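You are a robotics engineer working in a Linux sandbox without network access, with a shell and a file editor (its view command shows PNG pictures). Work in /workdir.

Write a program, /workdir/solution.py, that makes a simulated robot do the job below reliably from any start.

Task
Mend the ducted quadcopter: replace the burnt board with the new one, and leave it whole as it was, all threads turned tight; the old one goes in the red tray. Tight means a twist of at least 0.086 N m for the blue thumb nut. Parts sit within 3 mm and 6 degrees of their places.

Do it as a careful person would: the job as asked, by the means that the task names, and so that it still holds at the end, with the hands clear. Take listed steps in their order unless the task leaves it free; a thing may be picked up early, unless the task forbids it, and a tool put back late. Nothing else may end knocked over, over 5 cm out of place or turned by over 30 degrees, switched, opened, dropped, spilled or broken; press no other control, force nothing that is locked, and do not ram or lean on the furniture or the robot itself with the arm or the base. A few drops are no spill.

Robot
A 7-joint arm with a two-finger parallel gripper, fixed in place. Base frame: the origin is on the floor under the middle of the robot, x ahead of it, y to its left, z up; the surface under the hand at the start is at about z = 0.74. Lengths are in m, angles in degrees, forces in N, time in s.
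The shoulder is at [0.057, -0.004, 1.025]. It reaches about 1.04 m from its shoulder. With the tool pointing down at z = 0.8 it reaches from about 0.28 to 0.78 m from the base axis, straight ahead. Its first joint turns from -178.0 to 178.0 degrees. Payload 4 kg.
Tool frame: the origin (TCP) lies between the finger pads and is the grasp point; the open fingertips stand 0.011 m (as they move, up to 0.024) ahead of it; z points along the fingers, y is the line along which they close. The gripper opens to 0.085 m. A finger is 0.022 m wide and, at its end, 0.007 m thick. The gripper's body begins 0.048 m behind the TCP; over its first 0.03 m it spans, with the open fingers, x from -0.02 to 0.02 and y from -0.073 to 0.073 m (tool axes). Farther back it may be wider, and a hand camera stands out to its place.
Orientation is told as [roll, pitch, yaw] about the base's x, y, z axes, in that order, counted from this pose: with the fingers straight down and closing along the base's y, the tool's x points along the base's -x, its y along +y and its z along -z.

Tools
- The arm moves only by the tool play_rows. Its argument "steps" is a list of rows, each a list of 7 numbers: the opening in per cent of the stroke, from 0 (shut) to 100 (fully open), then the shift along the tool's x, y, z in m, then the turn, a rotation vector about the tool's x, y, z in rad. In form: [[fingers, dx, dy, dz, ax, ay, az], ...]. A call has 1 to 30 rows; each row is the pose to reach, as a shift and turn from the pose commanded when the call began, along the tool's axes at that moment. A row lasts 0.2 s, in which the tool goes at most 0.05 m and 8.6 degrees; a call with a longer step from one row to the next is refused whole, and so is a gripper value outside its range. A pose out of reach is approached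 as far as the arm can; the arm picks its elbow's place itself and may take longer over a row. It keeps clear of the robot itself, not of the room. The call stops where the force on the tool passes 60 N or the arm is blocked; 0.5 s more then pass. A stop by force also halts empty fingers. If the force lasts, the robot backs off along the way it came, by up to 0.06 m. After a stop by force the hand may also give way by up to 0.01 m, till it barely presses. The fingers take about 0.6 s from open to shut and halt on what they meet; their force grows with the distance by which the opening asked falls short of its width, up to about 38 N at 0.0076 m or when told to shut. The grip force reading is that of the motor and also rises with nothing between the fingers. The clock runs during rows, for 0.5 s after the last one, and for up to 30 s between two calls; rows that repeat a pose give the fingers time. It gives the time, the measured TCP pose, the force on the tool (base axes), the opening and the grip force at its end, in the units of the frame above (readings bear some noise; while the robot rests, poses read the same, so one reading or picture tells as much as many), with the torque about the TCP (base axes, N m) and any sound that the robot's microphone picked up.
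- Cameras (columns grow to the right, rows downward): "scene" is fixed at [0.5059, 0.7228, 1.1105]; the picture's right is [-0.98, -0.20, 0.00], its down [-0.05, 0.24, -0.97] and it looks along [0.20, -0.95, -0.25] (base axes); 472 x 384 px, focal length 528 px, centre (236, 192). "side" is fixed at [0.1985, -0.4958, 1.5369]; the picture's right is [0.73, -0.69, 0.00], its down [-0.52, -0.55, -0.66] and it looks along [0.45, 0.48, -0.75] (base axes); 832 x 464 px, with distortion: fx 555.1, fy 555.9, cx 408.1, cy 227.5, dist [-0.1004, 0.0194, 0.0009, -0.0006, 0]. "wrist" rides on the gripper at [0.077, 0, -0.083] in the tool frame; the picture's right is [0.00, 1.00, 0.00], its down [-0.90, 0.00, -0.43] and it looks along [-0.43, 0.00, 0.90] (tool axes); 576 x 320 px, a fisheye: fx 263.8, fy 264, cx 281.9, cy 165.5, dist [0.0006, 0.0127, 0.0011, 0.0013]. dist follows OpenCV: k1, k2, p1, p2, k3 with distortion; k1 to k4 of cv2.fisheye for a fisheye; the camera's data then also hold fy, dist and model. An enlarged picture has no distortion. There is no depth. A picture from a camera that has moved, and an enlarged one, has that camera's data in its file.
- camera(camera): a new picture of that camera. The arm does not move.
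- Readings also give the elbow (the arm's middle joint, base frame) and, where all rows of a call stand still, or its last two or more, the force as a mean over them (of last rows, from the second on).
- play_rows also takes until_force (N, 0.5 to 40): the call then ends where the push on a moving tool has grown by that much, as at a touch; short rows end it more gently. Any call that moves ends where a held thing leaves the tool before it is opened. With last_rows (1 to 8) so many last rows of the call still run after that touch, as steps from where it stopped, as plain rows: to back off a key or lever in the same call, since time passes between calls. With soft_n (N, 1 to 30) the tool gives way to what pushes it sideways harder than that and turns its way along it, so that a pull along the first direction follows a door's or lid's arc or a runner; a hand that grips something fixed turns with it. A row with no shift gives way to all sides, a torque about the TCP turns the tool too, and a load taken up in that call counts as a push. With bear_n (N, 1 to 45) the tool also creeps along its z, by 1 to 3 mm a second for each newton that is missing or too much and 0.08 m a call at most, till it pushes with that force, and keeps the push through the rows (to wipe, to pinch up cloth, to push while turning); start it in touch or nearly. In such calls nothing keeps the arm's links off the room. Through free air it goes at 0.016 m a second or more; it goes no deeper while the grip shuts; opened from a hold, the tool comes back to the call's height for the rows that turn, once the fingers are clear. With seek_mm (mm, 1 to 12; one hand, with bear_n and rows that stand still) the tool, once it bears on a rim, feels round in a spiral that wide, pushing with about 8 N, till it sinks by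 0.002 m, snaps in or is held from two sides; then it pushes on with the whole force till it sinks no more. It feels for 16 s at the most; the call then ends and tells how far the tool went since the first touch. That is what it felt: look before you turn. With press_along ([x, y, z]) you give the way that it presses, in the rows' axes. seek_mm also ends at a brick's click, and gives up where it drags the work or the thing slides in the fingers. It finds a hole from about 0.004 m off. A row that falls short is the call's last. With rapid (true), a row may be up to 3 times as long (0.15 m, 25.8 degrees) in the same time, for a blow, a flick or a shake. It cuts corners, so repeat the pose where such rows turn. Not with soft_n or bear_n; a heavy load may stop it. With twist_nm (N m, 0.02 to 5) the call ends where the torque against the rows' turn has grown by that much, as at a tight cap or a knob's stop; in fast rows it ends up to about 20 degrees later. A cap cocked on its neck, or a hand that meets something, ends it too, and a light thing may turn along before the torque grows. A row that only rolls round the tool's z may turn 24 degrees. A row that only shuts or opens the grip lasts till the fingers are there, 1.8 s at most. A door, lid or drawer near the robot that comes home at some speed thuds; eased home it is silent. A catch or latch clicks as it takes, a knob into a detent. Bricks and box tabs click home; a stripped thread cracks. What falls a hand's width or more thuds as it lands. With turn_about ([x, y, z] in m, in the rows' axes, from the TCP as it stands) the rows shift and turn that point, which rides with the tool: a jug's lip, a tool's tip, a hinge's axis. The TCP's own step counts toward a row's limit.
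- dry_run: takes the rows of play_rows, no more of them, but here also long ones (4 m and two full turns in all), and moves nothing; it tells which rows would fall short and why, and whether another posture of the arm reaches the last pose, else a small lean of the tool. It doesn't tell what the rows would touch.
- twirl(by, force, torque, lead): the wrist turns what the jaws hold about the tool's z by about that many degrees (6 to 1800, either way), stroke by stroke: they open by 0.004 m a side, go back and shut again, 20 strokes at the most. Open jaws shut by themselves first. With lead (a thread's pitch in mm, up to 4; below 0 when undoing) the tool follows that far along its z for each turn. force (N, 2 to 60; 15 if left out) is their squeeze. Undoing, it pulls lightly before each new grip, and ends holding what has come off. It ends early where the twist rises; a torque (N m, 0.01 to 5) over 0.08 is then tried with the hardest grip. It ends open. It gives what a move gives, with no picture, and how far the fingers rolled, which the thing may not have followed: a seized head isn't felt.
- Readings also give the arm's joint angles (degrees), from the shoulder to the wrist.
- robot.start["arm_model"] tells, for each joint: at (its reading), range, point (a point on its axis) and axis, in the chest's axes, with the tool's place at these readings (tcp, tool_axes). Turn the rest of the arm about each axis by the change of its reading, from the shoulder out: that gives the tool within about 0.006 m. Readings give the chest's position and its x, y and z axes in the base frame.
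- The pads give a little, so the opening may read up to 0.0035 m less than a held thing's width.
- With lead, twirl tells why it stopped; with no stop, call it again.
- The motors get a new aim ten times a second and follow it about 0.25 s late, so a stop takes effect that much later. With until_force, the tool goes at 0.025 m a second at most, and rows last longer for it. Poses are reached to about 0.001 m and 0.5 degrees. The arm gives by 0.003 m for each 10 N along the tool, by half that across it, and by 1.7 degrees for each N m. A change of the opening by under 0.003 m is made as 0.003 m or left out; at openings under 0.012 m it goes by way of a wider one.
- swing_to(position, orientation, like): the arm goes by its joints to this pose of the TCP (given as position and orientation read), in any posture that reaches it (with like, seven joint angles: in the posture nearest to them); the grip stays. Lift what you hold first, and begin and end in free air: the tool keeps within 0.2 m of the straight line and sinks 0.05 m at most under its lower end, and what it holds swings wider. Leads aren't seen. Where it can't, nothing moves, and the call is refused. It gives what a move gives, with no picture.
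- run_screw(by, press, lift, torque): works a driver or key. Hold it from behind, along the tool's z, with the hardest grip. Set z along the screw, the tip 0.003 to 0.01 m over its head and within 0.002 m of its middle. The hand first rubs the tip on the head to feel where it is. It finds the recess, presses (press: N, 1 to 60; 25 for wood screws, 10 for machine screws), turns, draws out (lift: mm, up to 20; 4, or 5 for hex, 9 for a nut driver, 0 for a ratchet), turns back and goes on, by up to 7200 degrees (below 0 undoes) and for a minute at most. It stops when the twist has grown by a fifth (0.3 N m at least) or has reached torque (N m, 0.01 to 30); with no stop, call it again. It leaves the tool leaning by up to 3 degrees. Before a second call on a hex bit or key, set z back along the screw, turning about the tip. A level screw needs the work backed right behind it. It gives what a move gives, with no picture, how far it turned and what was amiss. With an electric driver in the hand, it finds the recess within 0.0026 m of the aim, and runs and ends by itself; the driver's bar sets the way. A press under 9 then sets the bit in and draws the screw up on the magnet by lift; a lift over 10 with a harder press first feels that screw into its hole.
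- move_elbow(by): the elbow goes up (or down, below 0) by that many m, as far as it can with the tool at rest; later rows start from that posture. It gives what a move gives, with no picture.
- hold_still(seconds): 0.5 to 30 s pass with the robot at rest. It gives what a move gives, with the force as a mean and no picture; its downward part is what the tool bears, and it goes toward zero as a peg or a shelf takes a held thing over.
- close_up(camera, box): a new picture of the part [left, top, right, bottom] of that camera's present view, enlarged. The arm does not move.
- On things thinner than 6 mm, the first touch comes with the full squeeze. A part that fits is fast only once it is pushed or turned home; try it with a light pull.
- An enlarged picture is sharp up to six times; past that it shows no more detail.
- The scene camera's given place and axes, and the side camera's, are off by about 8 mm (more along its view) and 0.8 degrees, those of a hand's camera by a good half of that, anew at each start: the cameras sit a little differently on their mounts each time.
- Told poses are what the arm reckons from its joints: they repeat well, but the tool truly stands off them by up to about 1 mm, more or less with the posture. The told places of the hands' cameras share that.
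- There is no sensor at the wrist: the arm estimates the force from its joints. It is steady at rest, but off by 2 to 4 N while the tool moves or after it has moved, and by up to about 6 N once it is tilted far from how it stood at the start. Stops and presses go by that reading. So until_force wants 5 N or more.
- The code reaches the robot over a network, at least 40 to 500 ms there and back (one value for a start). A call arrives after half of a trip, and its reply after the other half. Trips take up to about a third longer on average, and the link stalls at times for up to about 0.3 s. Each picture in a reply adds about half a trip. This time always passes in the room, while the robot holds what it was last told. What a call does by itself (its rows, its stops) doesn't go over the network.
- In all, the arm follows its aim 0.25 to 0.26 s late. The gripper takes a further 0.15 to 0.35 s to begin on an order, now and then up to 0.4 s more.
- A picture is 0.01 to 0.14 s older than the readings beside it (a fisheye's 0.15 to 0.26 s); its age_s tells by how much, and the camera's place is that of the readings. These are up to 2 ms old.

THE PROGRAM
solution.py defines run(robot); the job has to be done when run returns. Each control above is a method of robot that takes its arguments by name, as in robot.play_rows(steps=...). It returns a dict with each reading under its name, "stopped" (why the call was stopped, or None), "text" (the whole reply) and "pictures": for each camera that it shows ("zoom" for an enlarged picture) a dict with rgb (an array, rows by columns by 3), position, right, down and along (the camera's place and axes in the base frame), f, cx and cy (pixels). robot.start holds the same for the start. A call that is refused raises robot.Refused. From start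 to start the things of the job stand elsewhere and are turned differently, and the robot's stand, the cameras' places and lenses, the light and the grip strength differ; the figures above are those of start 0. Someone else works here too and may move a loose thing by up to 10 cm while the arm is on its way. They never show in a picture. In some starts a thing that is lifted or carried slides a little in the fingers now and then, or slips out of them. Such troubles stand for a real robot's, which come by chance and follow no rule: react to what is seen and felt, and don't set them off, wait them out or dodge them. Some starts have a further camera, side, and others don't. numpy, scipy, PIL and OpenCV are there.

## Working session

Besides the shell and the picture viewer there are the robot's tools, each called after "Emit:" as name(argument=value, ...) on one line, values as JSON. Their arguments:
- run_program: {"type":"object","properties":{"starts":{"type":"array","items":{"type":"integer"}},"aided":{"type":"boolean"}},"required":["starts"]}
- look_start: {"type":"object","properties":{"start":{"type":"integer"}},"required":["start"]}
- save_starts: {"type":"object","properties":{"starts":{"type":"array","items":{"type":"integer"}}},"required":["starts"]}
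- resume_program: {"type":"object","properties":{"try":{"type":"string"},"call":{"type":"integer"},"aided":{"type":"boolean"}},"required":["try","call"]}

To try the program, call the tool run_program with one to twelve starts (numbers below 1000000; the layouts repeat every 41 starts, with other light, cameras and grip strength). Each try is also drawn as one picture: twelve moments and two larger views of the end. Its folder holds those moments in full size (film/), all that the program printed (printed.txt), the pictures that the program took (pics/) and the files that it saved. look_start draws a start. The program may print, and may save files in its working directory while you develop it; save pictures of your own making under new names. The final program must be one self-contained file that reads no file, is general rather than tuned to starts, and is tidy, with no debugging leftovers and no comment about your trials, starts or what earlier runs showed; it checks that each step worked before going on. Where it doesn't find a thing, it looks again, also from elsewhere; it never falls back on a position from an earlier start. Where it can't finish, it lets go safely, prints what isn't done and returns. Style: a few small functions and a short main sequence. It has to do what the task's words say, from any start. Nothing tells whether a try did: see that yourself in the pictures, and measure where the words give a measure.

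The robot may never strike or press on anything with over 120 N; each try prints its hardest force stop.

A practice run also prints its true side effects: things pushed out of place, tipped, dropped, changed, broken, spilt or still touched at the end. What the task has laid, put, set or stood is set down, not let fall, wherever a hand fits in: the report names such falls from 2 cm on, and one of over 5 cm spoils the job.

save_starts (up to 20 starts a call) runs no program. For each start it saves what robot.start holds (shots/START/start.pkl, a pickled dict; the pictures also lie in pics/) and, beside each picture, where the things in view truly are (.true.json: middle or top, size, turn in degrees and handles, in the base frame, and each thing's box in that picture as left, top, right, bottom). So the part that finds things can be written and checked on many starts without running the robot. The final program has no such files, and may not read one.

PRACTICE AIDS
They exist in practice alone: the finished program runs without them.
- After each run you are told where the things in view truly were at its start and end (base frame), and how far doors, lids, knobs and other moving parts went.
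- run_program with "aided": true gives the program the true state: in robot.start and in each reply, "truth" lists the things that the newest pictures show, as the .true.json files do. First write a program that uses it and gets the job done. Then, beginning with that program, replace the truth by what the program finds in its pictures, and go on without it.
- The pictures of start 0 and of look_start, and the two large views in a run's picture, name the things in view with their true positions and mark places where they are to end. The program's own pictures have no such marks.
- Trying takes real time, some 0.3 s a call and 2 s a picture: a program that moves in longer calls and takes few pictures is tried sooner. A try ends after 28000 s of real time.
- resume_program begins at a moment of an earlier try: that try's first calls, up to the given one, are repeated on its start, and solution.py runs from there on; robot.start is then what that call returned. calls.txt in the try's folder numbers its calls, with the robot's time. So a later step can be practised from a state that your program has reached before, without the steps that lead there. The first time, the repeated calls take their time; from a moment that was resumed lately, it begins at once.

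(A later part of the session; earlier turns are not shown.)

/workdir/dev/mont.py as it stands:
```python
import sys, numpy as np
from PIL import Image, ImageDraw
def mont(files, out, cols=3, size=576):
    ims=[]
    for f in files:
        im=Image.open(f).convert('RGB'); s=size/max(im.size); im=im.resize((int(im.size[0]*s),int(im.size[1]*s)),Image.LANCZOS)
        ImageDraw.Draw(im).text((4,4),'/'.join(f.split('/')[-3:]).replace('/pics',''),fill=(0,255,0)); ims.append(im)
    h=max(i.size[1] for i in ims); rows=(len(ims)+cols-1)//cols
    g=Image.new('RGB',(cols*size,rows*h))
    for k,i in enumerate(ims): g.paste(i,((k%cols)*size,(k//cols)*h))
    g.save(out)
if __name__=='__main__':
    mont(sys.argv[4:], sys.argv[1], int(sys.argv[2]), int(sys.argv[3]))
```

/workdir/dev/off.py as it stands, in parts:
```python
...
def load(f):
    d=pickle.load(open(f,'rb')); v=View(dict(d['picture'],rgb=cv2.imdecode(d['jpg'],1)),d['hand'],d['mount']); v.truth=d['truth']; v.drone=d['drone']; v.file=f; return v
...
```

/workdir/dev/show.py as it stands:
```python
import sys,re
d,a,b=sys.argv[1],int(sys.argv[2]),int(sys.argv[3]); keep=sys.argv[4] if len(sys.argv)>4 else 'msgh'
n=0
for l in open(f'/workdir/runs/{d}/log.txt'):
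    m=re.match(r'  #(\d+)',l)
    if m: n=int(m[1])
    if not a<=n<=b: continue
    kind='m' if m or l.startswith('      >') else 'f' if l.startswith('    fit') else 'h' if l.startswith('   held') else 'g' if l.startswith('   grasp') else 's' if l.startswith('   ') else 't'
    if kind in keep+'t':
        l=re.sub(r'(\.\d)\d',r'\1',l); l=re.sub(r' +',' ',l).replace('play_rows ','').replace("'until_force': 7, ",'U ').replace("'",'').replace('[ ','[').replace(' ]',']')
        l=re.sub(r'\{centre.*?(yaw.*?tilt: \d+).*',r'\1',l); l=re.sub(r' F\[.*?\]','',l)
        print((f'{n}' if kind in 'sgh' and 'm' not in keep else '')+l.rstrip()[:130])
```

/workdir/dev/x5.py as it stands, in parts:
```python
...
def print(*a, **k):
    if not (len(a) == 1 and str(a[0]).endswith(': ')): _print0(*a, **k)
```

View /workdir/runs/036_start37/film.png

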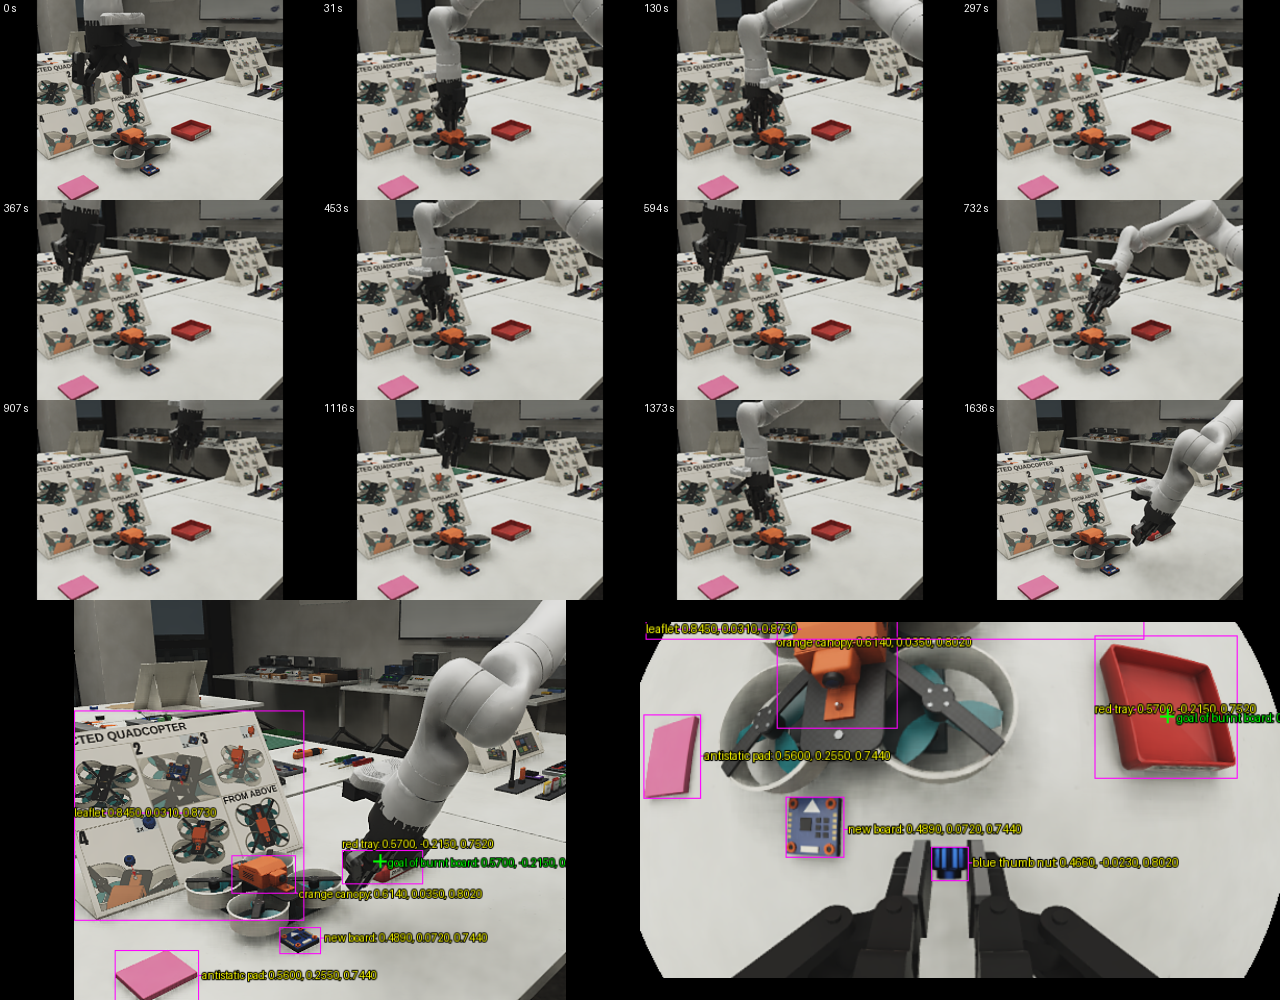

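```bash
cd /workdir && python3 dev/show.py 036_start37 76 1360 sgh | grep -v "NOT seen" | head -70; python3 dev/show.py 036_start37 1345 1400 msgh | grep -v "NOT seen" | head -70
```

```text
99 nut seen rest1 [684.1 31.9 760.6 0. 0. 99.9] yaw: -172.0, tilt: 72
99 grasp nut [0. 0. 25.7 0. 0. 0.] clear -20.0 reach 94.9 twist 97
136 nut seen rest1 [671.1 18.1 785.6 0. 0. 97.3] yaw: -172.0, tilt: 72
136 grasp nut [-17.1 0. 26.4 0. -45. 0.] clear -10.3 reach 37.4 twist 97
143 nut seen rest2 [671.8 28.6 760.6 0. 0. 90.2] yaw: -172.0, tilt: 72
143 grasp nut [0. -3.8 27.1 -0. 9. -90.] clear -18.4 reach 46.7 twist -2
212 nut seen rest1 [684.2 32.4 760.6 0. 0. 99.9] yaw: -172.0, tilt: 72
212 grasp nut [0. 0. 25.7 0. 0. 0.] clear -20.1 reach 94.9 twist 97
278 nut seen rest1 [685.5 32.3 760.6 0. 0. 99.3] yaw: -172.0, tilt: 72
278 grasp nut [3.8 0. 27.1 0. 9. 0.] clear -20.0 reach 98.2 twist 96
291 grasp nut [-7.5 0. 27.9 0. -18. 0.] clear -19.5 reach 71.4 twist 97
328 nut seen rest1 [670.9 19.2 785.6 0. 0. 96.0] yaw: -172.0, tilt: 72
328 grasp nut [-17.1 0. 26.4 0. -45. 0.] clear -10.3 reach 43.5 twist 96
399 nut seen rest1 [684.2 31.7 760.6 0. 0. 99.5] yaw: -172.0, tilt: 72
399 grasp nut [-7.5 0. 27.9 0. -18. 0.] clear -19.4 reach 72.2 twist 98
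472 nut seen rest1 [684.6 31.9 760.6 0. 0. 99.6] yaw: -172.0, tilt: 72
remove_nut: the nut cannot be gripped
480 grasp nut [0. 0. 25.7 0. 0. 0.] clear -19.7 reach 94.5 twist 97
514 nut seen rest1 [671.7 18. 785.6 0. 0. 95.2] yaw: -172.0, tilt: 72
514 grasp nut [-17.1 0. 26.4 0. -45. 0.] clear -10.3 reach 46.0 twist 95
523 nut seen rest1 [672.3 29.2 760.6 0. 0. 88.3] yaw: -172.0, tilt: 72
523 grasp nut [0. 0. 25.7 0. 0. 0.] clear -16.2 reach 106.6 twist 86
595 nut seen rest1 [684.3 31.9 760.6 0. 0. 99.8] yaw: -172.0, tilt: 72
595 grasp nut [0. 0. 25.7 0. 0. 0.] clear -20.0 reach 94.8 twist 97
632 nut seen rest1 [671.9 18.3 785.6 0. 0. 95.] yaw: -172.0, tilt: 72
632 grasp nut [-17.1 0. 26.4 0. -45. 0.] clear -10.3 reach 46.8 twist 95
703 nut seen rest1 [682.4 34.0 760.6 0. 0. 99.9] yaw: -172.0, tilt: 72
703 grasp nut [0. 0. 25.7 0. 0. 0.] clear -22.4 reach 96.5 twist 97
769 nut seen rest1 [684.1 32.0 760.6 0. 0. 99.3] yaw: -172.0, tilt: 72
769 grasp nut [0. 0. 25.7 0. 0. 0.] clear -19.9 reach 94.9 twist 97
783 grasp nut [0. 0. 25.7 0. 0. 0.] clear -19.9 reach 94.9 twist 97
814 nut seen rest1 [671.9 17.2 785.6 0. 0. 95.4] yaw: -172.0, tilt: 72
remove_nut: the nut cannot be gripped
822 grasp nut [-17.1 0. 26.4 0. -45. 0.] clear -10.3 reach 44.4 twist 95
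825 nut seen rest1 [673.0 29.1 760.6 0. 0. 87.9] yaw: -172.0, tilt: 72
825 grasp nut [0. 0. 25.7 0. 0. 0.] clear -16.7 reach 105.9 twist 85
895 nut seen rest1 [683.8 31.8 760.6 0. 0. 99.8] yaw: -172.0, tilt: 72
895 grasp nut [0. 0. 25.7 0. 0. 0.] clear -20.2 reach 95.2 twist 97
964 nut seen rest1 [684.4 32.0 760.6 0. 0. 99.6] yaw: -172.0, tilt: 72
964 grasp nut [0. 0. 25.7 0. 0. 0.] clear -19.7 reach 94.6 twist 97
977 grasp nut [0. 0. 25.7 0. 0. 0.] clear -19.7 reach 94.6 twist 97
1009 nut seen rest1 [672.4 19.5 785.6 0. 0. 96.2] yaw: -172.0, tilt: 72
1009 grasp nut [-17.1 0. 26.4 0. -45. 0.] clear -10.3 reach 41.7 twist 96
1019 nut seen rest2 [672.8 28.4 760.6 0. 0. 90.4] yaw: -172.0, tilt: 72
1019 grasp nut [0. 0. 25.7 0. 0. -90.] clear -18.0 reach 106.2 twist -2
1059 nut seen rest1 [672.6 18.5 785.6 0. 0. 95.9] yaw: -172.0, tilt: 72
1059 grasp nut [-17.1 0. 26.4 0. -45. 0.] clear -10.3 reach 42.1 twist 96
1067 nut seen rest1 [673.1 28.6 760.6 0. 0. 89.9] yaw: -172.0, tilt: 72
remove_nut: the nut cannot be gripped
1079 grasp nut [0. 0. 25.7 0. 0. 0.] clear -17.1 reach 105.8 twist 88
1138 nut seen rest1 [685.1 31.5 760.6 0. 0. 99.8] yaw: -172.0, tilt: 72
1138 grasp nut [3.8 0. 27.1 0. 9. 0.] clear -20.1 reach 99.2 twist 97
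1174 nut seen rest1 [672.4 19.1 785.6 0. 0. 96.2] yaw: -172.0, tilt: 72
1174 grasp nut [-17.1 0. 26.4 0. -45. 0.] clear -10.3 reach 41.2 twist 96
1182 nut seen rest1 [673.1 28.9 760.6 0. 0. 88.3] yaw: -172.0, tilt: 72
1182 grasp nut [0. 0. 25.7 0. 0. 0.] clear -17.0 reach 105.8 twist 86
1250 nut seen rest1 [685.0 31.9 760.6 0. 0. 99.1] yaw: -172.0, tilt: 72
1250 grasp nut [3.8 0. 27.1 0. 9. 0.] clear -19.7 reach 98.5 twist 96
1317 nut seen rest1 [685.0 32.2 760.6 0. 0. 99.5] yaw: -172.0, tilt: 72
1317 grasp nut [0. 0. 25.7 0. 0. 0.] clear -19.7 reach 94.1 twist 97
1330 grasp nut [0. 0. 25.7 0. 0. 0.] clear -19.7 reach 94.1 twist 97
1340 nut seen rest2 [675.0 20.7 760.6 0. 0. 90.9] yaw: -180.0, tilt: 90
1340 grasp nut [-12.1 0. 28.0 0. -30. 0.] clear -16.8 reach 82.6 twist 90
1350 nut seen rest2 [673.4 22.1 785.6 0. 0. 90.0] yaw: -180.0, tilt: 90
remove_nut: the nut cannot be gripped
1359 grasp nut [-17.1 0. 26.4 0. -45. 0.] clear -12.4 reach 68.7 twist 90
 #1349 t1524 {n: 12, g: 26} -> [67. -62.9 68.7 0.5 -30.2 91.2] w26.0 g0 j[-28, 62, -30, 54, -3, 75, 103]
 #1350 t1526 {n: 4, g: 26} -> [66.8 -63.3 68.5 0.6 -30.1 91.0] w26.0 g0 j[-28, 62, -30, 54, -3, 75, 103]
 nut seen rest2 [673.4 22.1 785.6 0. 0. 90.0] yaw: -180.0, tilt: 90
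remove_nut: the nut cannot be gripped
 #1358 t1532 {n: 4, g: 34} -> [66.8 -63.3 68.4 0.6 -30.1 91.0] w34.0 g0 j[-28, 62, -30, 54, -3, 75, 103]
 #1359 t1533 {n: 1, g: 34} -> [66.8 -63.3 68.4 0.6 -30.1 91.0] w34.0 g0 j[-28, 62, -30, 54, -3, 75, 103]
 grasp nut [-17.1 0. 26.4 0. -45. 0.] clear -12.4 reach 68.7 twist 90
 #1360 t1534 {n: 2, g: 34} -> [64.5 -71.0 68.3 -0.5 -45. 90.5] w34.0 g0 j[-35, 69, -36, 50, -10, 80, 109]
 #1361 t1536 {n: 4, g: 26} -> [64.6 -71.3 67.1 -0.4 -44.9 90.4] w26.0 g0 j[-35, 69, -36, 50, -10, 80, 109]
 nut seen rest2 [673.3 22.2 785.6 0. 0. 87.9] yaw: -180.0, tilt: 90
 #1363 t1538 {U n: 6, g: 26} -> [62.5 -50.3 47. -0.1 -45.1 87.9] w26.0 g0 j[-35, 69, -36, 56, -11, 72, 109]
 nut seen rest2 [673.7 22.2 785.6 0. 0. 88.4] yaw: -180.0, tilt: 90
 #1365 t1540 {U n: 4, g: 26} -> [63.7 -37.9 34.8 -0.2 -45.1 88.4] w26.0 g0 j[-34, 70, -36, 57, -11, 71, 109]
 #1366 t1542 {U n: 6, g: 26} -> [65.3 -29.9 26.7 0.3 -44.7 88.1] w26.0 g0 j[-33, 70, -36, 57, -11, 70, 108]
 #1367 t1543 {n: 4, g: 0} -> [65.4 -30.2 27. 0.2 -44.7 88.1] w16.3 g39 j[-33, 70, -36, 57, -11, 70, 108]
 #1368 t1545 {n: 5, g: 0} -> [64.5 -29.8 43.5 0.3 -44.7 88.1] w16.3 g39 j[-33, 68, -36, 57, -11, 71, 108]
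 #1369 t1546 {n: 1, g: 0} -> [64.9 -30.1 49.7 0.3 -44.6 88.1] w16.3 g10 j[-33, 68, -36, 57, -11, 71, 107]
 #1370 t1548 {n: 7, g: 0} -> [-128.8 -17.9 32.3 0. -44.7 88.2] w16.3 g38 j[-51, 55, -40, 103, -13, 46, 119]
 #1371 t1551 {n: 13, g: 0} -> [-148.0 -44.9 31.3 0.6 -44.5 26.7] w16.3 g38 j[-73, 74, -75, 145, -42, -42, 108]
 > out of reach, approached as far as the arm can: row 10 (row 10: joint 4 at its end (1 is at the shoulder); short by 0.04 m and 
remove_nut: the arm fell short of its goal
 #1372 t1552 {n: 2, g: 0} -> [-151.8 -48.5 38.2 1.1 -44.4 26.4] w16.3 g39 j[-76, 81, -84, 145, -53, -49, 121]
 > out of reach, approached as far as the arm can: row 1 (row 1: joint 4 at its end (1 is at the shoulder); short by 0.08 m and 0.
 #1373 t1554 {n: 4, g: 0} -> [-180.2 -61.6 128.4 0.1 -44.5 26.9] w16.3 g38 j[-90, 54, -90, 144, -75, -24, 128]
 #1374 t1556 {n: 6, g: 0} -> [-149.9 -43.8 253.9 0.2 -14.7 -0.9] w16.3 g39 j[-66, 31, -96, 105, -139, -69, 140]
 #1375 t1558 {n: 8, g: 0} -> [-148.7 -44.7 41.8 0.2 -14.8 -0.9] w16.3 g38 j[-44, 42, -62, 126, -105, -39, 110]
 #1376 t1560 {n: 4, g: 0} -> [-154.4 -52.1 37.8 0. -32.5 -2.1] w16.3 g39 j[-47, 50, -66, 145, -57, -52, 64]
 > out of reach, approached as far as the arm can: row 3 (row 3: joint 4 at its end (1 is at the shoulder); short by 0.03 m and 5.
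remove_nut: the arm fell short of its goal
 #1377 t1562 {n: 2, g: 0} -> [-161.6 -51.9 53.4 0.2 -32.4 -2.1] w16.3 g39 j[-52, 62, -86, 145, -68, -69, 75]
 > out of reach, approached as far as the arm can: row 2 (row 2: joint 4 at its end (1 is at the shoulder); short by 0.09 m and 0.
 #1378 t1563 {n: 3, g: 0} -> [-173.2 -51.3 128.4 0.1 -32.4 -2.1] w16.3 g38 j[-62, 51, -101, 141, -88, -64, 88]
 #1379 t1565 {n: 5, g: 0} -> [-149.5 -52.2 254.1 -0.1 -14.9 -2.1] w16.3 g39 j[-60, 47, -109, 105, -124, -85, 124]
 #1380 t1567 {n: 8, g: 0} -> [-149.7 -51.8 41.8 0. -14.8 -2.1] w16.3 g39 j[-51, 61, -84, 126, -96, -66, 102]
 #1381 t1569 {n: 4, g: 0} -> [-153.7 -54.1 37.3 -0.1 -32.7 -2.1] w16.3 g39 j[-51, 69, -86, 145, -65, -75, 76]
 > out of reach, approached as far as the arm can: row 3 (row 3: joint 4 at its end (1 is at the shoulder); short by 0.03 m and 4.
 #1382 t1570 {U n: 10, g: 0} -> [-152.4 -55.2 36.2 -0.1 -32.7 -2.2] w16.3 g39 j[-51, 70, -86, 145, -65, -76, 77]
 > out of reach, approached as far as the arm can: row 1 (row 1: joint 4 at its end (1 is at the shoulder); short by 0.04 m and 1.
remove_nut: the arm fell short of its goal
===== let_go after call 1382 cpu 645
 #1383 t1570 {n: 2, g: 0} -> [-156.4 -54.8 44.7 -0.2 -32.7 -2.1] w16.3 g39 j[-52, 66, -86, 145, -67, -73, 76]
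 > out of reach, approached as far as the arm can: row 1 (row 1: joint 4 at its end (1 is at the shoulder); short by 0.0 m and 0.0
 #1384 t1572 {n: 3, g: 0} -> [-172.8 -54.5 127.7 0.1 -32.6 -2.4] w16.3 g39 j[-62, 54, -103, 141, -88, -67, 87]
 #1385 t1573 {n: 5, g: 0} -> [-149.4 -55.4 254.4 0.2 -15. -2.4] w16.3 g39 j[-60, 49, -111, 105, -123, -87, 123]
 #1386 t1576 {n: 8, g: 0} -> [-148.7 -55.9 42.4 0.2 -15.1 -2.5] w16.3 g39 j[-52, 64, -87, 126, -94, -68, 102]
 #1387 t1577 {n: 4, g: 0} -> [-154.2 -55.6 37.1 0.1 -32.4 -2.5] w16.3 g39 j[-52, 67, -84, 145, -65, -73, 76]
 > out of reach, approached as far as the arm can: row 3 (row 3: joint 4 at its end (1 is at the shoulder); short by 0.03 m and 5.
 #1388 t1578 {U n: 10, g: 0} -> [-153.3 -56.6 36.2 -0.3 -32.7 -2.3] w16.3 g39 j[-51, 69, -86, 145, -65, -76, 76]
 > out of reach, approached as far as the arm can: row 1 (row 1: joint 4 at its end (1 is at the shoulder); short by 0.04 m and 1.
let_go: the arm fell short of its goal
 #1389 t1578 {n: 2, g: 0} -> [-156.3 -56.1 44.8 0.1 -32.4 -2.4] w16.3 g39 j[-52, 66, -86, 145, -67, -73, 76]
 > out of reach, approached as far as the arm can: row 1 (row 1: joint 4 at its end (1 is at the shoulder); short by 0.0 m and 0.0
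 #1390 t1580 {n: 3, g: 0} -> [-174.9 -55.1 127.5 -0.4 -32.7 -2.4] w16.3 g38 j[-62, 54, -103, 142, -88, -68, 86]
 #1391 t1581 {n: 5, g: 0} -> [-149.7 -57.2 254.1 0.2 -15.3 -2.5] w16.3 g38 j[-60, 49, -111, 105, -122, -87, 122]
 #1392 t1584 {n: 8, g: 0} -> [-150.2 -57.6 41.8 0.1 -15.2 -2.6] w16.3 g39 j[-52, 64, -87, 127, -94, -69, 102]
 #1393 t1585 {n: 4, g: 0} -> [-154.3 -56.8 37.7 -0.1 -32.9 -2.5] w16.3 g38 j[-52, 69, -86, 145, -65, -76, 76]
 > out of reach, approached as far as the arm can: row 3 (row 3: joint 4 at its end (1 is at the shoulder); short by 0.03 m and 4.
 #1394 t1586 {U n: 10, g: 0} -> [-152.8 -57.0 36.5 -0.1 -32.8 -2.5] w16.3 g39 j[-51, 69, -85, 145, -65, -76, 76]
 > out of reach, approached as far as the arm can: row 1 (row 1: joint 4 at its end (1 is at the shoulder); short by 0.04 m and 1.
let_go: the arm fell short of its goal
 #1395 t1587 {n: 2, g: 0} -> [-155.7 -57.0 44.9 -0.1 -32.8 -2.5] w16.3 g39 j[-52, 66, -86, 145, -67, -73, 76]
 > out of reach, approached as far as the arm can: row 1 (row 1: joint 4 at its end (1 is at the shoulder); short by 0.0 m and 0.0
 #1396 t1588 {n: 3, g: 0} -> [-173.3 -55.7 127.7 0.2 -32.7 -2.8] w16.3 g39 j[-62, 54, -103, 141, -88, -67, 87]
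 #1397 t1589 {n: 5, g: 0} -> [-150.2 -57.1 254.5 -0.2 -15.2 -2.4] w16.3 g38 j[-60, 48, -111, 105, -123, -86, 123]
 #1398 t1592 {n: 8, g: 0} -> [-150.2 -56.7 41.4 -0.2 -15.1 -2.5] w16.3 g39 j[-52, 64, -86, 127, -94, -68, 101]
 #1399 t1593 {n: 4, g: 0} -> [-154.2 -56.8 38. 0.2 -32.8 -2.7] w16.3 g38 j[-52, 68, -86, 145, -65, -75, 76]
 > out of reach, approached as far as the arm can: row 3 (row 3: joint 4 at its end (1 is at the shoulder); short by 0.03 m and 4.
 #1400 t1594 {U n: 10, g: 0} -> [-152.7 -56.8 36.9 0. -32.7 -2.7] w16.3 g39 j[-52, 69, -85, 145, -65, -75, 76]
 > out of reach, approached as far as the arm can: row 1 (row 1: joint 4 at its end (1 is at the shoulder); short by 0.04 m and 1.
let_go: the arm fell short of its goal
```

```bash
cd /workdir && ls runs/036_start37 | head -20; ls runs/036_start37/pics | sed -n 15,40p; python3 - <<'E'
import pickle,glob
for f in ['v042','v043','v049']:
    d=pickle.load(open(f'runs/036_start37/{f}.pkl','rb'))
    print([t for t in d['truth'] if 'nut' in t['name']]); print(d['drone'])
E
```

```text
calls.txt
film
film.png
log.txt
o004.jpg
o005.jpg
o007.jpg
o009.jpg
o011.jpg
o013.jpg
o022.jpg
o024.jpg
o031.jpg
o043.jpg
o044.jpg
o045.jpg
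o046.jpg
o047.jpg
o050.jpg
o051.jpg
011_zoom.json
011_zoom.png
013_zoom.json
013_zoom.png
015_zoom.json
015_zoom.png
026_wrist.json
026_wrist.png
027_zoom.json
027_zoom.png
028_wrist.json
028_wrist.png
029_zoom.json
029_zoom.png
031_wrist.json
031_wrist.png
037_zoom.json
037_zoom.png
052_wrist.json
052_wrist.png
053_zoom.json
053_zoom.png
054_zoom.json
054_zoom.png
055_zoom.json
055_zoom.png
[{'name': 'blue thumb nut', 'centre': [0.673, 0.017, 0.796], 'size': [0.018, 0.018, 0.014], 'yaw': -172.0, 'tilt': 72, 'foot_top_z': [0.782, 0.809]}]
[[ 9.99999810e-01  6.15937039e-04  0.00000000e+00  6.08934029e+02]
 [-6.15937039e-04  9.99999810e-01 -0.00000000e+00  3.48741260e+01]
 [-0.00000000e+00  0.00000000e+00  1.00000000e+00  7.85601276e+02]
 [ 0.00000000e+00  0.00000000e+00  0.00000000e+00  1.00000000e+00]]
[{'name': 'blue thumb nut', 'centre': [0.673, 0.017, 0.796], 'size': [0.018, 0.018, 0.014], 'yaw': -172.0, 'tilt': 72, 'foot_top_z': [0.782, 0.809]}]
[[ 9.99999810e-01  6.15937039e-04  0.00000000e+00  6.08934029e+02]
 [-6.15937039e-04  9.99999810e-01 -0.00000000e+00  3.48741260e+01]
 [-0.00000000e+00  0.00000000e+00  1.00000000e+00  7.85601276e+02]
 [ 0.00000000e+00  0.00000000e+00  0.00000000e+00  1.00000000e+00]]
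[{'name': 'blue thumb nut', 'centre': [0.673, 0.017, 0.796], 'size': [0.018, 0.018, 0.014], 'yaw': -172.0, 'tilt': 72, 'foot_top_z': [0.782, 0.809]}]
[[ 9.99999810e-01  6.15937039e-04  0.00000000e+00  6.08934029e+02]
 [-6.15937039e-04  9.99999810e-01 -0.00000000e+00  3.48741260e+01]
 [-0.00000000e+00  0.00000000e+00  1.00000000e+00  7.85601276e+02]
 [ 0.00000000e+00  0.00000000e+00  0.00000000e+00  1.00000000e+00]]
```

```bash
cd /workdir && python3 dev/mont.py /tmp/m.png 3 440 runs/036_start37/o043.jpg runs/036_start37/o099.jpg runs/036_start37/o136.jpg runs/036_start37/o143.jpg runs/036_start37/o1350.jpg runs/036_start37/o1362.jpg; for d in runs/036_start3[238] runs/033_start10[0-7]; do echo $d; grep -A4 "come off" $d/log.txt | grep '#' | cut -c1-170 | sed 's/F\[[^]]*\]//' | head -3; done
```

```text
runs/036_start32
  #37 t270 play_rows {'n': 4, 'g': 0} -> [ 61.56   0.65  40.17  -0.1    0.2  159.03]  w18.0 g28 j[-4, 71, -14, 24, 14, 85, 157]
  #38 t272 play_rows {'n': 6, 'g': 0} -> [ 61.76   0.55  56.77  -0.1    0.3  159.03]  w18.0 g29 j[-4, 71, -14, 22, 14, 88, 157]
runs/036_start33
  #36 t267 play_rows {'n': 4, 'g': 0} -> [ 61.71   0.56  40.46   0.    -0.3  169.91]  w16.9 g43 j[-7, 64, -30, 47, 28, 75, 155]
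  #37 t269 play_rows {'n': 6, 'g': 0} -> [ 61.8    0.36  57.56   0.    -0.3  169.91]  w16.9 g43 j[-7, 63, -30, 46, 27, 77, 155]
runs/036_start38
  #39 t269 play_rows {'n': 4, 'g': 0} -> [ 62.38  -0.18  42.05  -0.2    0.6  179.89]  w18.1 g37 j[-3, 64, -32, 47, 29, 75, 160]
  #40 t271 play_rows {'n': 6, 'g': 0} -> [ 63.19   0.12  58.45  -0.2    0.6  179.89]  w18.1 g38 j[-3, 63, -32, 45, 29, 77, 160]
runs/033_start100
  #35 t280 play_rows {'n': 4, 'g': 0} -> [ 62.49   1.08  42.48   1.2    0.1  169.47]  w16.6 g43 j[-14, 63, -29, 46, 28, 76, 162]
  #36 t282 play_rows {'n': 6, 'g': 0} -> [ 62.79   0.68  58.28   1.2    0.2  169.47]  w16.6 g43 j[-14, 62, -29, 45, 27, 77, 163]
runs/033_start101
  #36 t268 play_rows {'n': 4, 'g': 0} -> [  61.82    0.01   43.15   -0.6     0.3  -169.95]  w18.0 g31 j[-15, 59, -41, 64, 37, 69, 166]
  #37 t273 play_rows {'n': 22, 'g': 0} -> [62.53  0.71 50.65 -0.5   0.3  28.45]  w18.0 g31 j[2, 52, -4, 64, 4, 64, 23]
  #38 t278 play_rows {'n': 22, 'g': 0} -> [  61.52   -0.49   56.85   -0.5     0.2  -132.85]  w18.0 g31 j[17, 54, 32, 65, -28, 69, -118]
runs/033_start103
  #37 t274 play_rows {'n': 4, 'g': 0} -> [ 61.12  -0.44  40.81  -0.5   -0.3  168.73]  w17.9 g36 j[-12, 63, -31, 48, 28, 75, 158]
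  #38 t276 play_rows {'n': 6, 'g': 0} -> [ 61.32  -0.74  56.51  -0.6   -0.3  168.73]  w17.9 g35 j[-12, 62, -31, 47, 27, 77, 158]
runs/033_start104
  #36 t268 play_rows {'n': 4, 'g': 0} -> [ 60.37  -1.19  42.25  -0.9   -0.5  169.77]  w18.0 g37 j[-12, 63, -30, 47, 27, 75, 158]
  #37 t270 play_rows {'n': 6, 'g': 0} -> [ 60.76  -0.88  58.75  -0.9   -0.4  169.77]  w18.0 g37 j[-12, 62, -31, 46, 27, 77, 159]
runs/033_start105
  #47 t305 play_rows {'n': 4, 'g': 0} -> [ 62.58   0.24  42.98  -0.3   -0.7  159.13]  w18.0 g39 j[-4, 73, -15, 20, 14, 88, 157]
  #48 t307 play_rows {'n': 6, 'g': 0} -> [ 62.58  -0.06  59.48  -0.3   -0.7  159.13]  w18.0 g38 j[-3, 73, -15, 17, 14, 91, 158]
runs/033_start106
  #35 t265 play_rows {'n': 4, 'g': 0} -> [ 62.14   0.51  41.65   0.4   -0.6  160.49]  w18.0 g40 j[-3, 73, -14, 20, 14, 88, 159]
  #36 t267 play_rows {'n': 6, 'g': 0} -> [ 62.44   0.81  57.85   0.4   -0.6  160.49]  w18.0 g41 j[-3, 73, -14, 17, 14, 91, 160]
runs/033_start107
  #36 t274 play_rows {'n': 4, 'g': 0} -> [ 62.21  -0.41  42.    -0.9    0.3  169.17]  w17.9 g35 j[-12, 63, -31, 48, 28, 74, 159]
  #37 t276 play_rows {'n': 6, 'g': 0} -> [ 62.41  -0.41  58.8   -0.9    0.3  169.17]  w17.9 g35 j[-12, 62, -32, 47, 28, 76, 159]Traceback (most recent call last):
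  File "/workdir/dev/mont.py", line 13, in <module>
    mont(sys.argv[4:], sys.argv[1], int(sys.argv[2]), int(sys.argv[3]))
    ~~~~^^^^^^^^^^^^^^^^^^^^^^^^^^^^^^^^^^^^^^^^^^^^^^^^^^^^^^^^^^^^^^^
  File "/workdir/dev/mont.py", line 6, in mont
    im=Image.open(f).convert('RGB'); s=size/max(im.size); im=im.resize((int(im.size[0]*s),int(im.size[1]*s)),Image.LANCZOS)
       ~~~~~~~~~~^^^
    fp = builtins.open(filename, "rb")
FileNotFoundError: [Errno 2] No such file or directory: 'runs/036_start37/o099.jpg'
```

View /tmp/m.png

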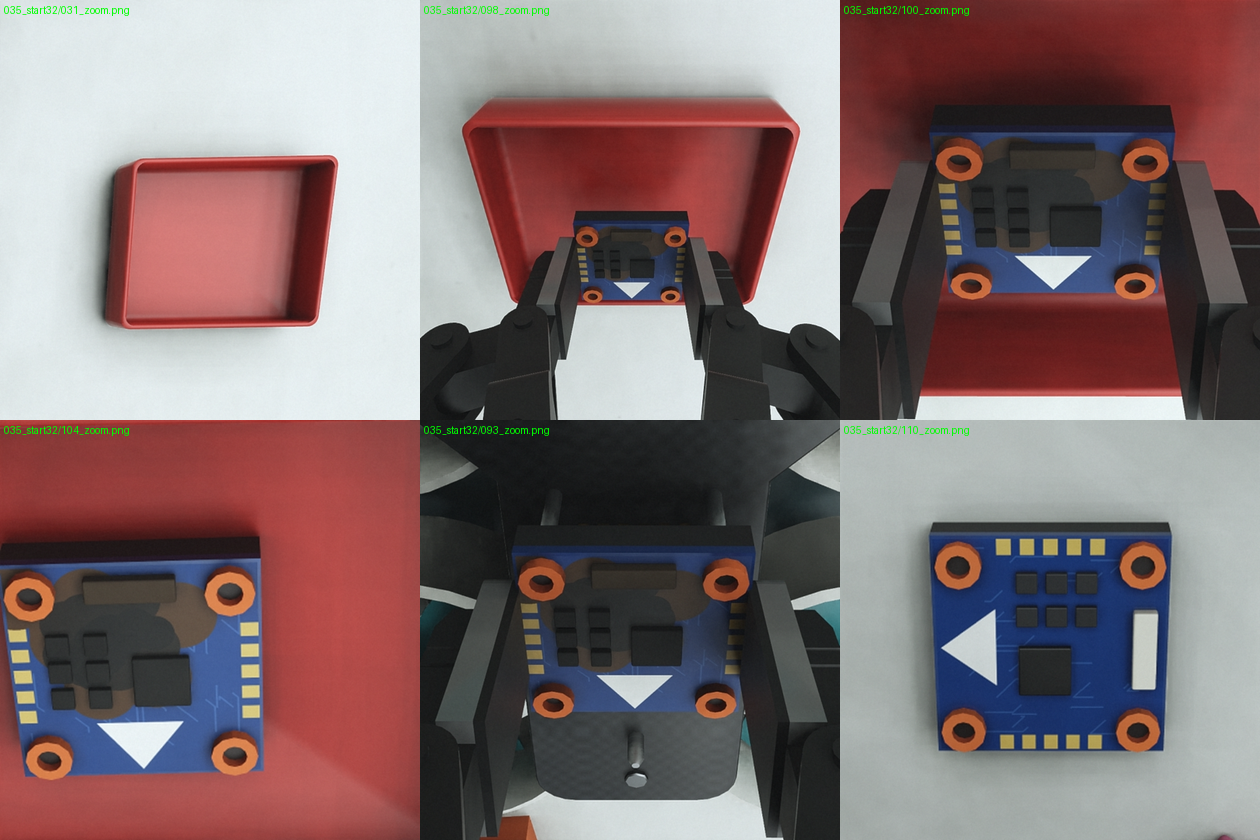

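```bash
cd /workdir && cat dev/x5.py dev/x6.py; cat dev/off.py | head -40; python3 dev/show.py 036_start37 41 143 fs | head -60
```

```text
# ---- random drops during real carries: CFG = {part: (most drops, mm of carry for each)}
CFG = DROP_LIST; TRIES = 14
_move = Arm.move; _R = {}
def _mv(s, goal, step=30, bend=np.array, **guard):
    job = _S['job']; L = norm((goal - s.hand)[:2, 3])
    for name, (most, every) in CFG.items():
        part = getattr(job, name)
        if not (s.holding and part.held is not None and not guard and L > 30 and not part.fallen and _R.get(name, 0) < most): continue
        rng = _R.setdefault('rng', np.random.default_rng(int(abs(job.new.pose[1, 3]) * 1e4)))
        at = rng.exponential(every)
        if at > L: continue
        P = (inv(job.drone) @ bend(between(s.hand, s.joints[-1], goal, at / L)) @ part.held)[:3, 3]
        if norm(P[:2]) > 135 + part.radius and name != 'old' and rng.uniform() < 0.6: continue
        _R[name] = _R.get(name, 0) + 1; s.holding = False
        if at > 45: _move(s, bend(between(s.hand, s.joints[-1], goal, (at - 40) / L)), bend=bend)
        start, rows, left = s.hand, [], norm((goal - s.hand)[:2, 3]); lead = 2 if at > 45 else int(at / 20)
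        for k in range(1, lead + 4):
            c = inv(start) @ bend(pose(*(goal - start)[:3, 3] * min(1, 20 * k / left)) @ start)
            rows.append([0 if k <= lead else (part.width + 16) / 0.85, *(c[:3, 3] / 1000 * [1, -1, -1]).tolist(), 0, 0, 0])
        s.call('play_rows', steps=rows); s.robot.hold_still(seconds=1); s.opening = part.width + 16
        t = [t for c in ('side', 'scene', 'wrist') if c in s.robot.start['pictures'] or c == 'wrist' for t in s.robot.camera(camera=c).get('truth') or [] if t['name'].endswith(part.name)]
        print(f'DROP {name} at', P.round().astype(int).tolist(), '->', t and (numbers(inv(job.drone) @ pose(*1000 * np.array(t[0]['centre'])))[:3].round().astype(int).tolist(), t[0]['tilt']))
        raise Trouble('')
    return _move(s, goal, step, bend, **guard)
Arm.move = _mv
_print0 = print
def print(*a, **k):
    if not (len(a) == 1 and str(a[0]).endswith(': ')): _print0(*a, **k)

# ---- nut drops along its lane
CFG = DROP_LIST
def _truth(job, part):
    t = [t for c in ('side', 'scene', 'wrist') if c in job.arm.robot.start['pictures'] or c == 'wrist'
         for t in job.arm.robot.camera(camera=c).get('truth') or [] if t['name'].endswith(part.name)]
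    return t[0] if t else None
def _drop(job, part, rng):
    arm = job.arm
    x = rng.uniform(*CFG.get('xs', (-100, 55))); d = rng.choice([-1, 1]); v = CFG.get('v', 28)
    if x - d * v * 2.4 > 70: d = 1
    if CFG.get('d'): d = CFG['d']
    def at(x): return over(part, job.drone @ pose(x, 0, np.interp(abs(x), *part.glide)))
    hand = at(x - d * v * 2.4)
    job.travel(job.aloft(hand)); arm.move(hand); start, rows = arm.hand, []
    for k in range(1, 5):
        c = inv(start) @ at(np.clip(x + d * v * (k - 2.4), -135, 62))
        rows.append([0 if k < 2 else (part.width + 16) / 0.85, *(c[:3, 3] / 1000 * [1, -1, -1]).tolist(), 0, 0, 0])
    arm.holding = False; arm.call('play_rows', steps=rows); arm.robot.hold_still(seconds=1)
    t = _truth(job, part)
    print(f'DROP x={x:.0f} d={d}:', t and (numbers(inv(job.drone) @ pose(*1000 * np.array(t['centre'])))[:3].round().astype(int).tolist(), t['tilt']))
    arm.opening = part.width + 16
def trials(job):
    part = job.nut; rng = np.random.default_rng(int(abs(job.new.pose[1, 3]) * 1000) + CFG.get('seed', 0))
    def drop(job):
        take_for_fitting(job, part); _drop(job, part, rng)
    for k in range(CFG.get('n', 6)):
        _persist(job, drop); _persist(job, recover)
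    _persist(job, lambda job: (take_for_fitting(job, part), park(job, part)))
_persist_outer = persist
def persist(job, step):
    return step(job) if step is trials else _persist_outer(job, step)
STEPS[2:] = [trials]
TRIES = CFG.get('tries', 3)
import sys, glob, pickle, json; sys.path.insert(0,'/workdir/dev')
from core import *
import core
from PIL import Image
np.set_printoptions(precision=2, suppress=True, linewidth=170)
def load(f):
    d=pickle.load(open(f,'rb')); v=View(dict(d['picture'],rgb=cv2.imdecode(d['jpg'],1)),d['hand'],d['mount']); v.truth=d['truth']; v.drone=d['drone']; v.file=f; return v
def loadpng(f):
    d=json.load(open(f[:-4]+'.json')); d['rgb']=np.array(Image.open(f).convert('RGB'))
    T=pose(*1000*np.array(d['position'])); T[:3,:3]=Rotation.from_matrix(np.c_[d['right'],d['down'],d['along']]).as_matrix()
    v=View(d,T,np.eye(4)); v.file=f; return v
def overlay(v,shape,T,name=None,k=2,reach=0.6):
    im=cv2.resize(v.lens['rgb'],None,fx=k,fy=k); found,_=v.edges(shape,T,reach)
    for p,o in zip(v.pixels(shape.silhouette(T,v.camera[:3,3])[0]),found):
        if abs(p).max()<5000: cv2.circle(im,tuple(int(round(x)) for x in (p+.5)*k-.5),2,(0,255,0) if o else (255,0,255),-1)
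    if name: Image.fromarray(im).save(name)
    return im
class FakeRobot:
    start=pickle.load(open('/workdir/shots/0/start.pkl','rb'))
def mid(v,dz=0):
    z=v.drone[2,3]-STAND+dz; h,w=v.rgb.shape[:2]; d=v.camera[:3,:3]@np.array([(w/2-v.lens['cx'])/v.lens['f'],(h/2-v.lens['cy'])/v.lens['f'],1]); p=v.camera[:3,3]+d*(z-v.camera[2,3])/d[2]
    return pose(*p,yaw=bearing(pose(*p)))
def crop(v,shape,T,r=16,size=250):
    im=overlay(v,shape,T,k=2); p=v.pixels(T[None,:3,3]+[0,0,9])[0]*2; s=int(2*r*v.lens['f']/norm(T[:3,3]-v.camera[:3,3]))
    im=cv2.copyMakeBorder(im,s,s,s,s,cv2.BORDER_CONSTANT); x,y=np.clip(p,0,[im.shape[1]-2*s,im.shape[0]-2*s]).astype(int)
    return cv2.resize(im[y:y+2*s,x:x+2*s],(size,size),interpolation=cv2.INTER_AREA)
 fit v43 n112 q0.1 [0.2, 0.4, 0.4] res0.25 at [46.8 -18.7 -35.0 0. 0. 1.6] moved [6.1 -0.5 11.7 0. 0. 0.0]
 fit v43 n5130 q0.5 [0.6] res0.19 at [37.7 -17.3 -46.8 0. 0. 80.1] moved [0.0 -0.0 0. 0. 0. -1.4]
 fit v43 n5130 q0.4 [0.5] res0.23 at [35.7 -19.0 -46.8 0. 0. -123.7] moved [1.0 -0.2 0. 0. 0. 4.6]
 fit v43 n5130 q0.5 [0.5] res0.21 at [37.1 -18.5 -46.8 0. 0. -15.4] moved [-0.4 -0.3 0. 0. 0. 3.0]
 fit v43 n5130 q0.5 [0.5] res0.27 at [37.3 -19.2 -46.8 0. 0. -108.0] moved [-0.0 -0.3 0. 0. 0. 0.3]
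 fit v43 n5130 q0.7 [0.6] res0.22 at [38.6 -18.4 -46.8 0. 0. 0.5] moved [0.0 -0.0 0. 0. 0. -1.0]
 fit v43 n5130 q0.5 [0.5] res0.24 at [38.3 -19.0 -46.8 0. 0. -157.9] moved [0.5 0.4 0. 0. 0. -9.5]
 fit v43 n5130 q0.4 [0.4] res0.14 at [35.0 -16.0 -46.8 0. 0. 108.1] moved [0.8 1.3 0. 0. 0. -3.4]
 fit v43 n5130 q0.4 [0.4] res0.12 at [35.6 -18.8 -46.8 0. 0. -133.1] moved [1. -0.4 0. 0. 0. -4.7]
 fit v43 n5130 q0.3 [0.3] res0.11 at [34.7 -18.3 -46.8 0. 0. 1.5] moved [-0.8 0.0 0. 0. 0. -0.0]
41 nut NOT seen rest0 yaw: -172.0, tilt: 72
 fit v44 n112 q0.1 [0.3, 0.4, 0.1] res0.14 at [61.5 -18.0 -3.0 0. 0. 1.5] moved [-1.9 0.6 -3.0 0. 0. 0.1]
 fit v44 n5130 q0.4 [0.3] res0.10 at [61.9 -17.1 0. 0. 0. -115.8] moved [-0.1 -0.7 0. 0. 0. 2.7]
 fit v44 n5130 q0.4 [0.5] res0.10 at [60.6 -19.5 0. 0. 0. -148.0] moved [1.2 0.3 0. 0. 0. 0.5]
 fit v44 n5130 q0.5 [0.5] res0.28 at [62.7 -16.6 0. 0. 0. -23.1] moved [0.1 0.0 0. 0. 0. -4.5]
 fit v44 n5130 q0.6 [0.6] res0.24 at [62.6 -15.6 0. 0. 0. 80.6] moved [0.9 -0.0 0. 0. 0. -0.8]
 fit v44 n5130 q0.6 [0.6] res0.11 at [62.6 -16.4 0. 0. 0. 96.5] moved [0.1 -0.1 0. 0. 0. -4.9]
 fit v44 n5130 q0.4 [0.4] res0.23 at [63.6 -17.7 0. 0. 0. -26.8] moved [0.1 -0.0 0. 0. 0. 1.7]
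 fit v44 n5130 q0.5 [0.5] res0.11 at [64.1 -17.3 0. 0. 0. -2.6] moved [0.6 0.3 0. 0. 0. 5.9]
 fit v44 n5130 q0.4 [0.4] res0.21 at [61.9 -17.6 0. 0. 0. -146.1] moved [-0.3 0.2 0. 0. 0. 2.4]
 fit v44 n5130 q0.5 [0.4] res0.11 at [60.2 -17.3 0. 0. 0. 0.8] moved [-0.2 0.3 0. 0. 0. -0.5]
41 nut NOT seen rest0 yaw: -172.0, tilt: 72
 fit v45 n112 q0.2 [0.2, 0.2, 0.5] res0.25 at [54.0 -17.5 -17.2 0. 0. 1.4] moved [2.9 -0.1 7.7 0. 0. -0.0]
 fit v45 n5130 q0.5 [0.5] res0.17 at [49.0 -17.6 -25. 0. 0. -26.8] moved [-0.8 -0.6 0. 0. 0. 1.7]
 fit v45 n5130 q0.6 [0.5] res0.11 at [49.2 -17.7 -25. 0. 0. -13.0] moved [-0.8 -0.4 0. 0. 0. -4.5]
 fit v45 n5130 q0.4 [0.4] res0.16 at [50.1 -17.5 -25. 0. 0. 31.7] moved [0.0 -0.1 0. 0. 0. 0.2]
 fit v45 n5130 q0.6 [0.4] res0.12 at [51.5 -16.5 -25. 0. 0. 67.9] moved [0.0 -0.4 0. 0. 0. -3.5]
 fit v45 n5130 q0.6 [0.6] res0.14 at [50.5 -16.7 -25. 0. 0. 104.9] moved [-0.3 -0.3 0. 0. 0. 3.5]
 fit v45 n5130 q0.6 [0.5] res0.21 at [50.1 -17.6 -25. 0. 0. -156.5] moved [-0.9 0.5 0. 0. 0. 2.]
 fit v45 n5130 q0.4 [0.4] res0.26 at [48.7 -18.0 -25. 0. 0. 0.7] moved [-0.3 -0.6 0. 0. 0. -0.7]
 fit v45 n5130 q0.5 [0.5] res0.26 at [48.3 -18.5 -25. 0. 0. -117.7] moved [-0.5 1.1 0. 0. 0. 0.8]
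 fit v45 n5130 q0.4 [0.4] res0.17 at [47.4 -18.2 -25. 0. 0. 1.7] moved [-0.6 -0.7 0. 0. 0. 0.2]
41 nut NOT seen rest0 yaw: -172.0, tilt: 72
 fit v46 n112 q0.0 [0.5, 0.2, 0.0] res0.13 at [86.5 -2.4 30.2 0. 0. 1.3] moved [2.9 -1.5 5.2 0. 0. -0.]
 fit v46 n5130 q0.3 [0.3] res0.15 at [73.7 -16.7 25. 0. 0. -163.8] moved [-0.6 -1.0 0. 0. 0. -5.1]
 fit v46 n5130 q0.2 [0.2] res0.17 at [75.7 -22.3 25. 0. 0. -91.2] moved [-0.5 0.2 0. 0. 0. -2.6]
 fit v46 n5130 q0.2 [0.2] res0.14 at [96.4 -47.9 25. 0. 0. 125.4] moved [-0.4 -0.8 0. 0. 0. 4.0]
 fit v46 n5130 q0.2 [0.2] res0.01 at [76.9 -21.3 25. 0. 0. -48.3] moved [-0.8 -0.0 0. 0. 0. 0.3]
 fit v46 n5130 q0.3 [0.3] res0.10 at [73.9 -15.8 25. 0. 0. 95.1] moved [0.1 0.6 0. 0. 0. 3.7]
 fit v46 n5130 q0.2 [0.2] res0.05 at [94.1 -47.5 25. 0. 0. 138.8] moved [0.5 -0.0 0. 0. 0. -2.4]
 fit v46 n5130 q0.2 [0.2] res0.07 at [77.5 -21.2 25. 0. 0. -147.1] moved [-0.7 0.8 0. 0. 0. 1.5]
 fit v46 n5130 q0.2 [0.2] res0.02 at [98.0 -47.0 25. 0. 0. 25.4] moved [2.2 0.8 0. 0. 0. -5.9]
 fit v46 n5130 q0.3 [0.3] res0.26 at [47.6 -10.0 25. 0. 0. 1.5] moved [-0.8 -1.0 0. 0. 0. 0.1]
41 nut NOT seen rest0 yaw: -172.0, tilt: 72
 fit v47 n112 q0.2 [0.2, 0.3, 0.3] res0.25 at [40.0 -17.9 -46. 0. 0. 0.0] moved [0.4 -0.3 0.8 0. 0. -0.]
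 fit v47 n5130 q0.5 [0.5] res0.09 at [37.5 -17.4 -46.8 0. 0. 79.3] moved [0.2 0.1 0. 0. 0. -0.6]
 fit v47 n5130 q0.4 [0.4] res0.11 at [37.2 -19.4 -46.8 0. 0. -108.7] moved [0.5 0.8 0. 0. 0. 1.2]
 fit v47 n5130 q0.4 [0.4] res0.14 at [37.0 -18.6 -46.8 0. 0. -5.3] moved [-0.5 -0.0 0. 0. 0. -5.4]
 fit v47 n5130 q0.4 [0.4] res0.19 at [37.0 -18.3 -46.8 0. 0. -25.3] moved [-0.6 -0.0 0. 0. 0. 4.6]
 fit v47 n5130 q0.5 [0.5] res0.12 at [38.5 -18.4 -46.8 0. 0. 0.6] moved [-0.0 0.2 0. 0. 0. 0.6]
 fit v47 n5130 q0.3 [0.4] res0.13 at [37.2 -18. -46.8 0. 0. 102.2] moved [-1.4 -0.4 0. 0. 0. 2.1]
 fit v47 n5130 q0.4 [0.4] res0.14 at [40.2 -17.9 -46.8 0. 0. -171.2] moved [0.4 0.1 0. 0. 0. -1.2]
 fit v47 n5130 q0.4 [0.4] res0.13 at [36.9 -18.5 -46.8 0. 0. -36.7] moved [-0.6 -0.3 0. 0. 0. 3.2]
 fit v47 n5130 q0.3 [0.3] res0.07 at [34.5 -18.4 -46.8 0. 0. -0.0] moved [-0.0 -0.7 0. 0. 0. -0.1]
41 nut NOT seen rest0 yaw: -172.0, tilt: 72
 fit v50 n112 q0.3 [0.5, 0.4, 0.3] res0.19 at [67.7 -20.1 -47.0 0. 0. 1.2] moved [2.3 0.2 -0.2 0. 0. -0.]
 fit v50 n5130 q0.6 [0.6] res0.07 at [64.8 -20.4 -46.8 0. 0. 138.7] moved [0.3 0.3 0. 0. 0. -2.5]
 fit v50 n5130 q0.6 [0.6] res0.23 at [66.7 -20.8 -46.8 0. 0. -40.7] moved [0.6 -0.0 0. 0. 0. -1.9]
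 fit v50 n5130 q0.6 [0.6] res0.19 at [66.5 -20.3 -46.8 0. 0. 45.4] moved [0.2 -0.0 0. 0. 0. 4.1]
 fit v50 n5130 q0.6 [0.6] res0.11 at [65.7 -20.6 -46.8 0. 0. -155.9] moved [-0.3 0.3 0. 0. 0. 2.8]Traceback (most recent call last):
  File "/workdir/dev/show.py", line 12, in <module>
    print((f'{n}' if kind in 'sgh' and 'm' not in keep else '')+l.rstrip()[:130])
    ~~~~~^^^^^^^^^^^^^^^^^^^^^^^^^^^^^^^^^^^^^^^^^^^^^^^^^^^^^^^^^^^^^^^^^^^^^^^^
BrokenPipeError: [Errno 32] Broken pipe
```

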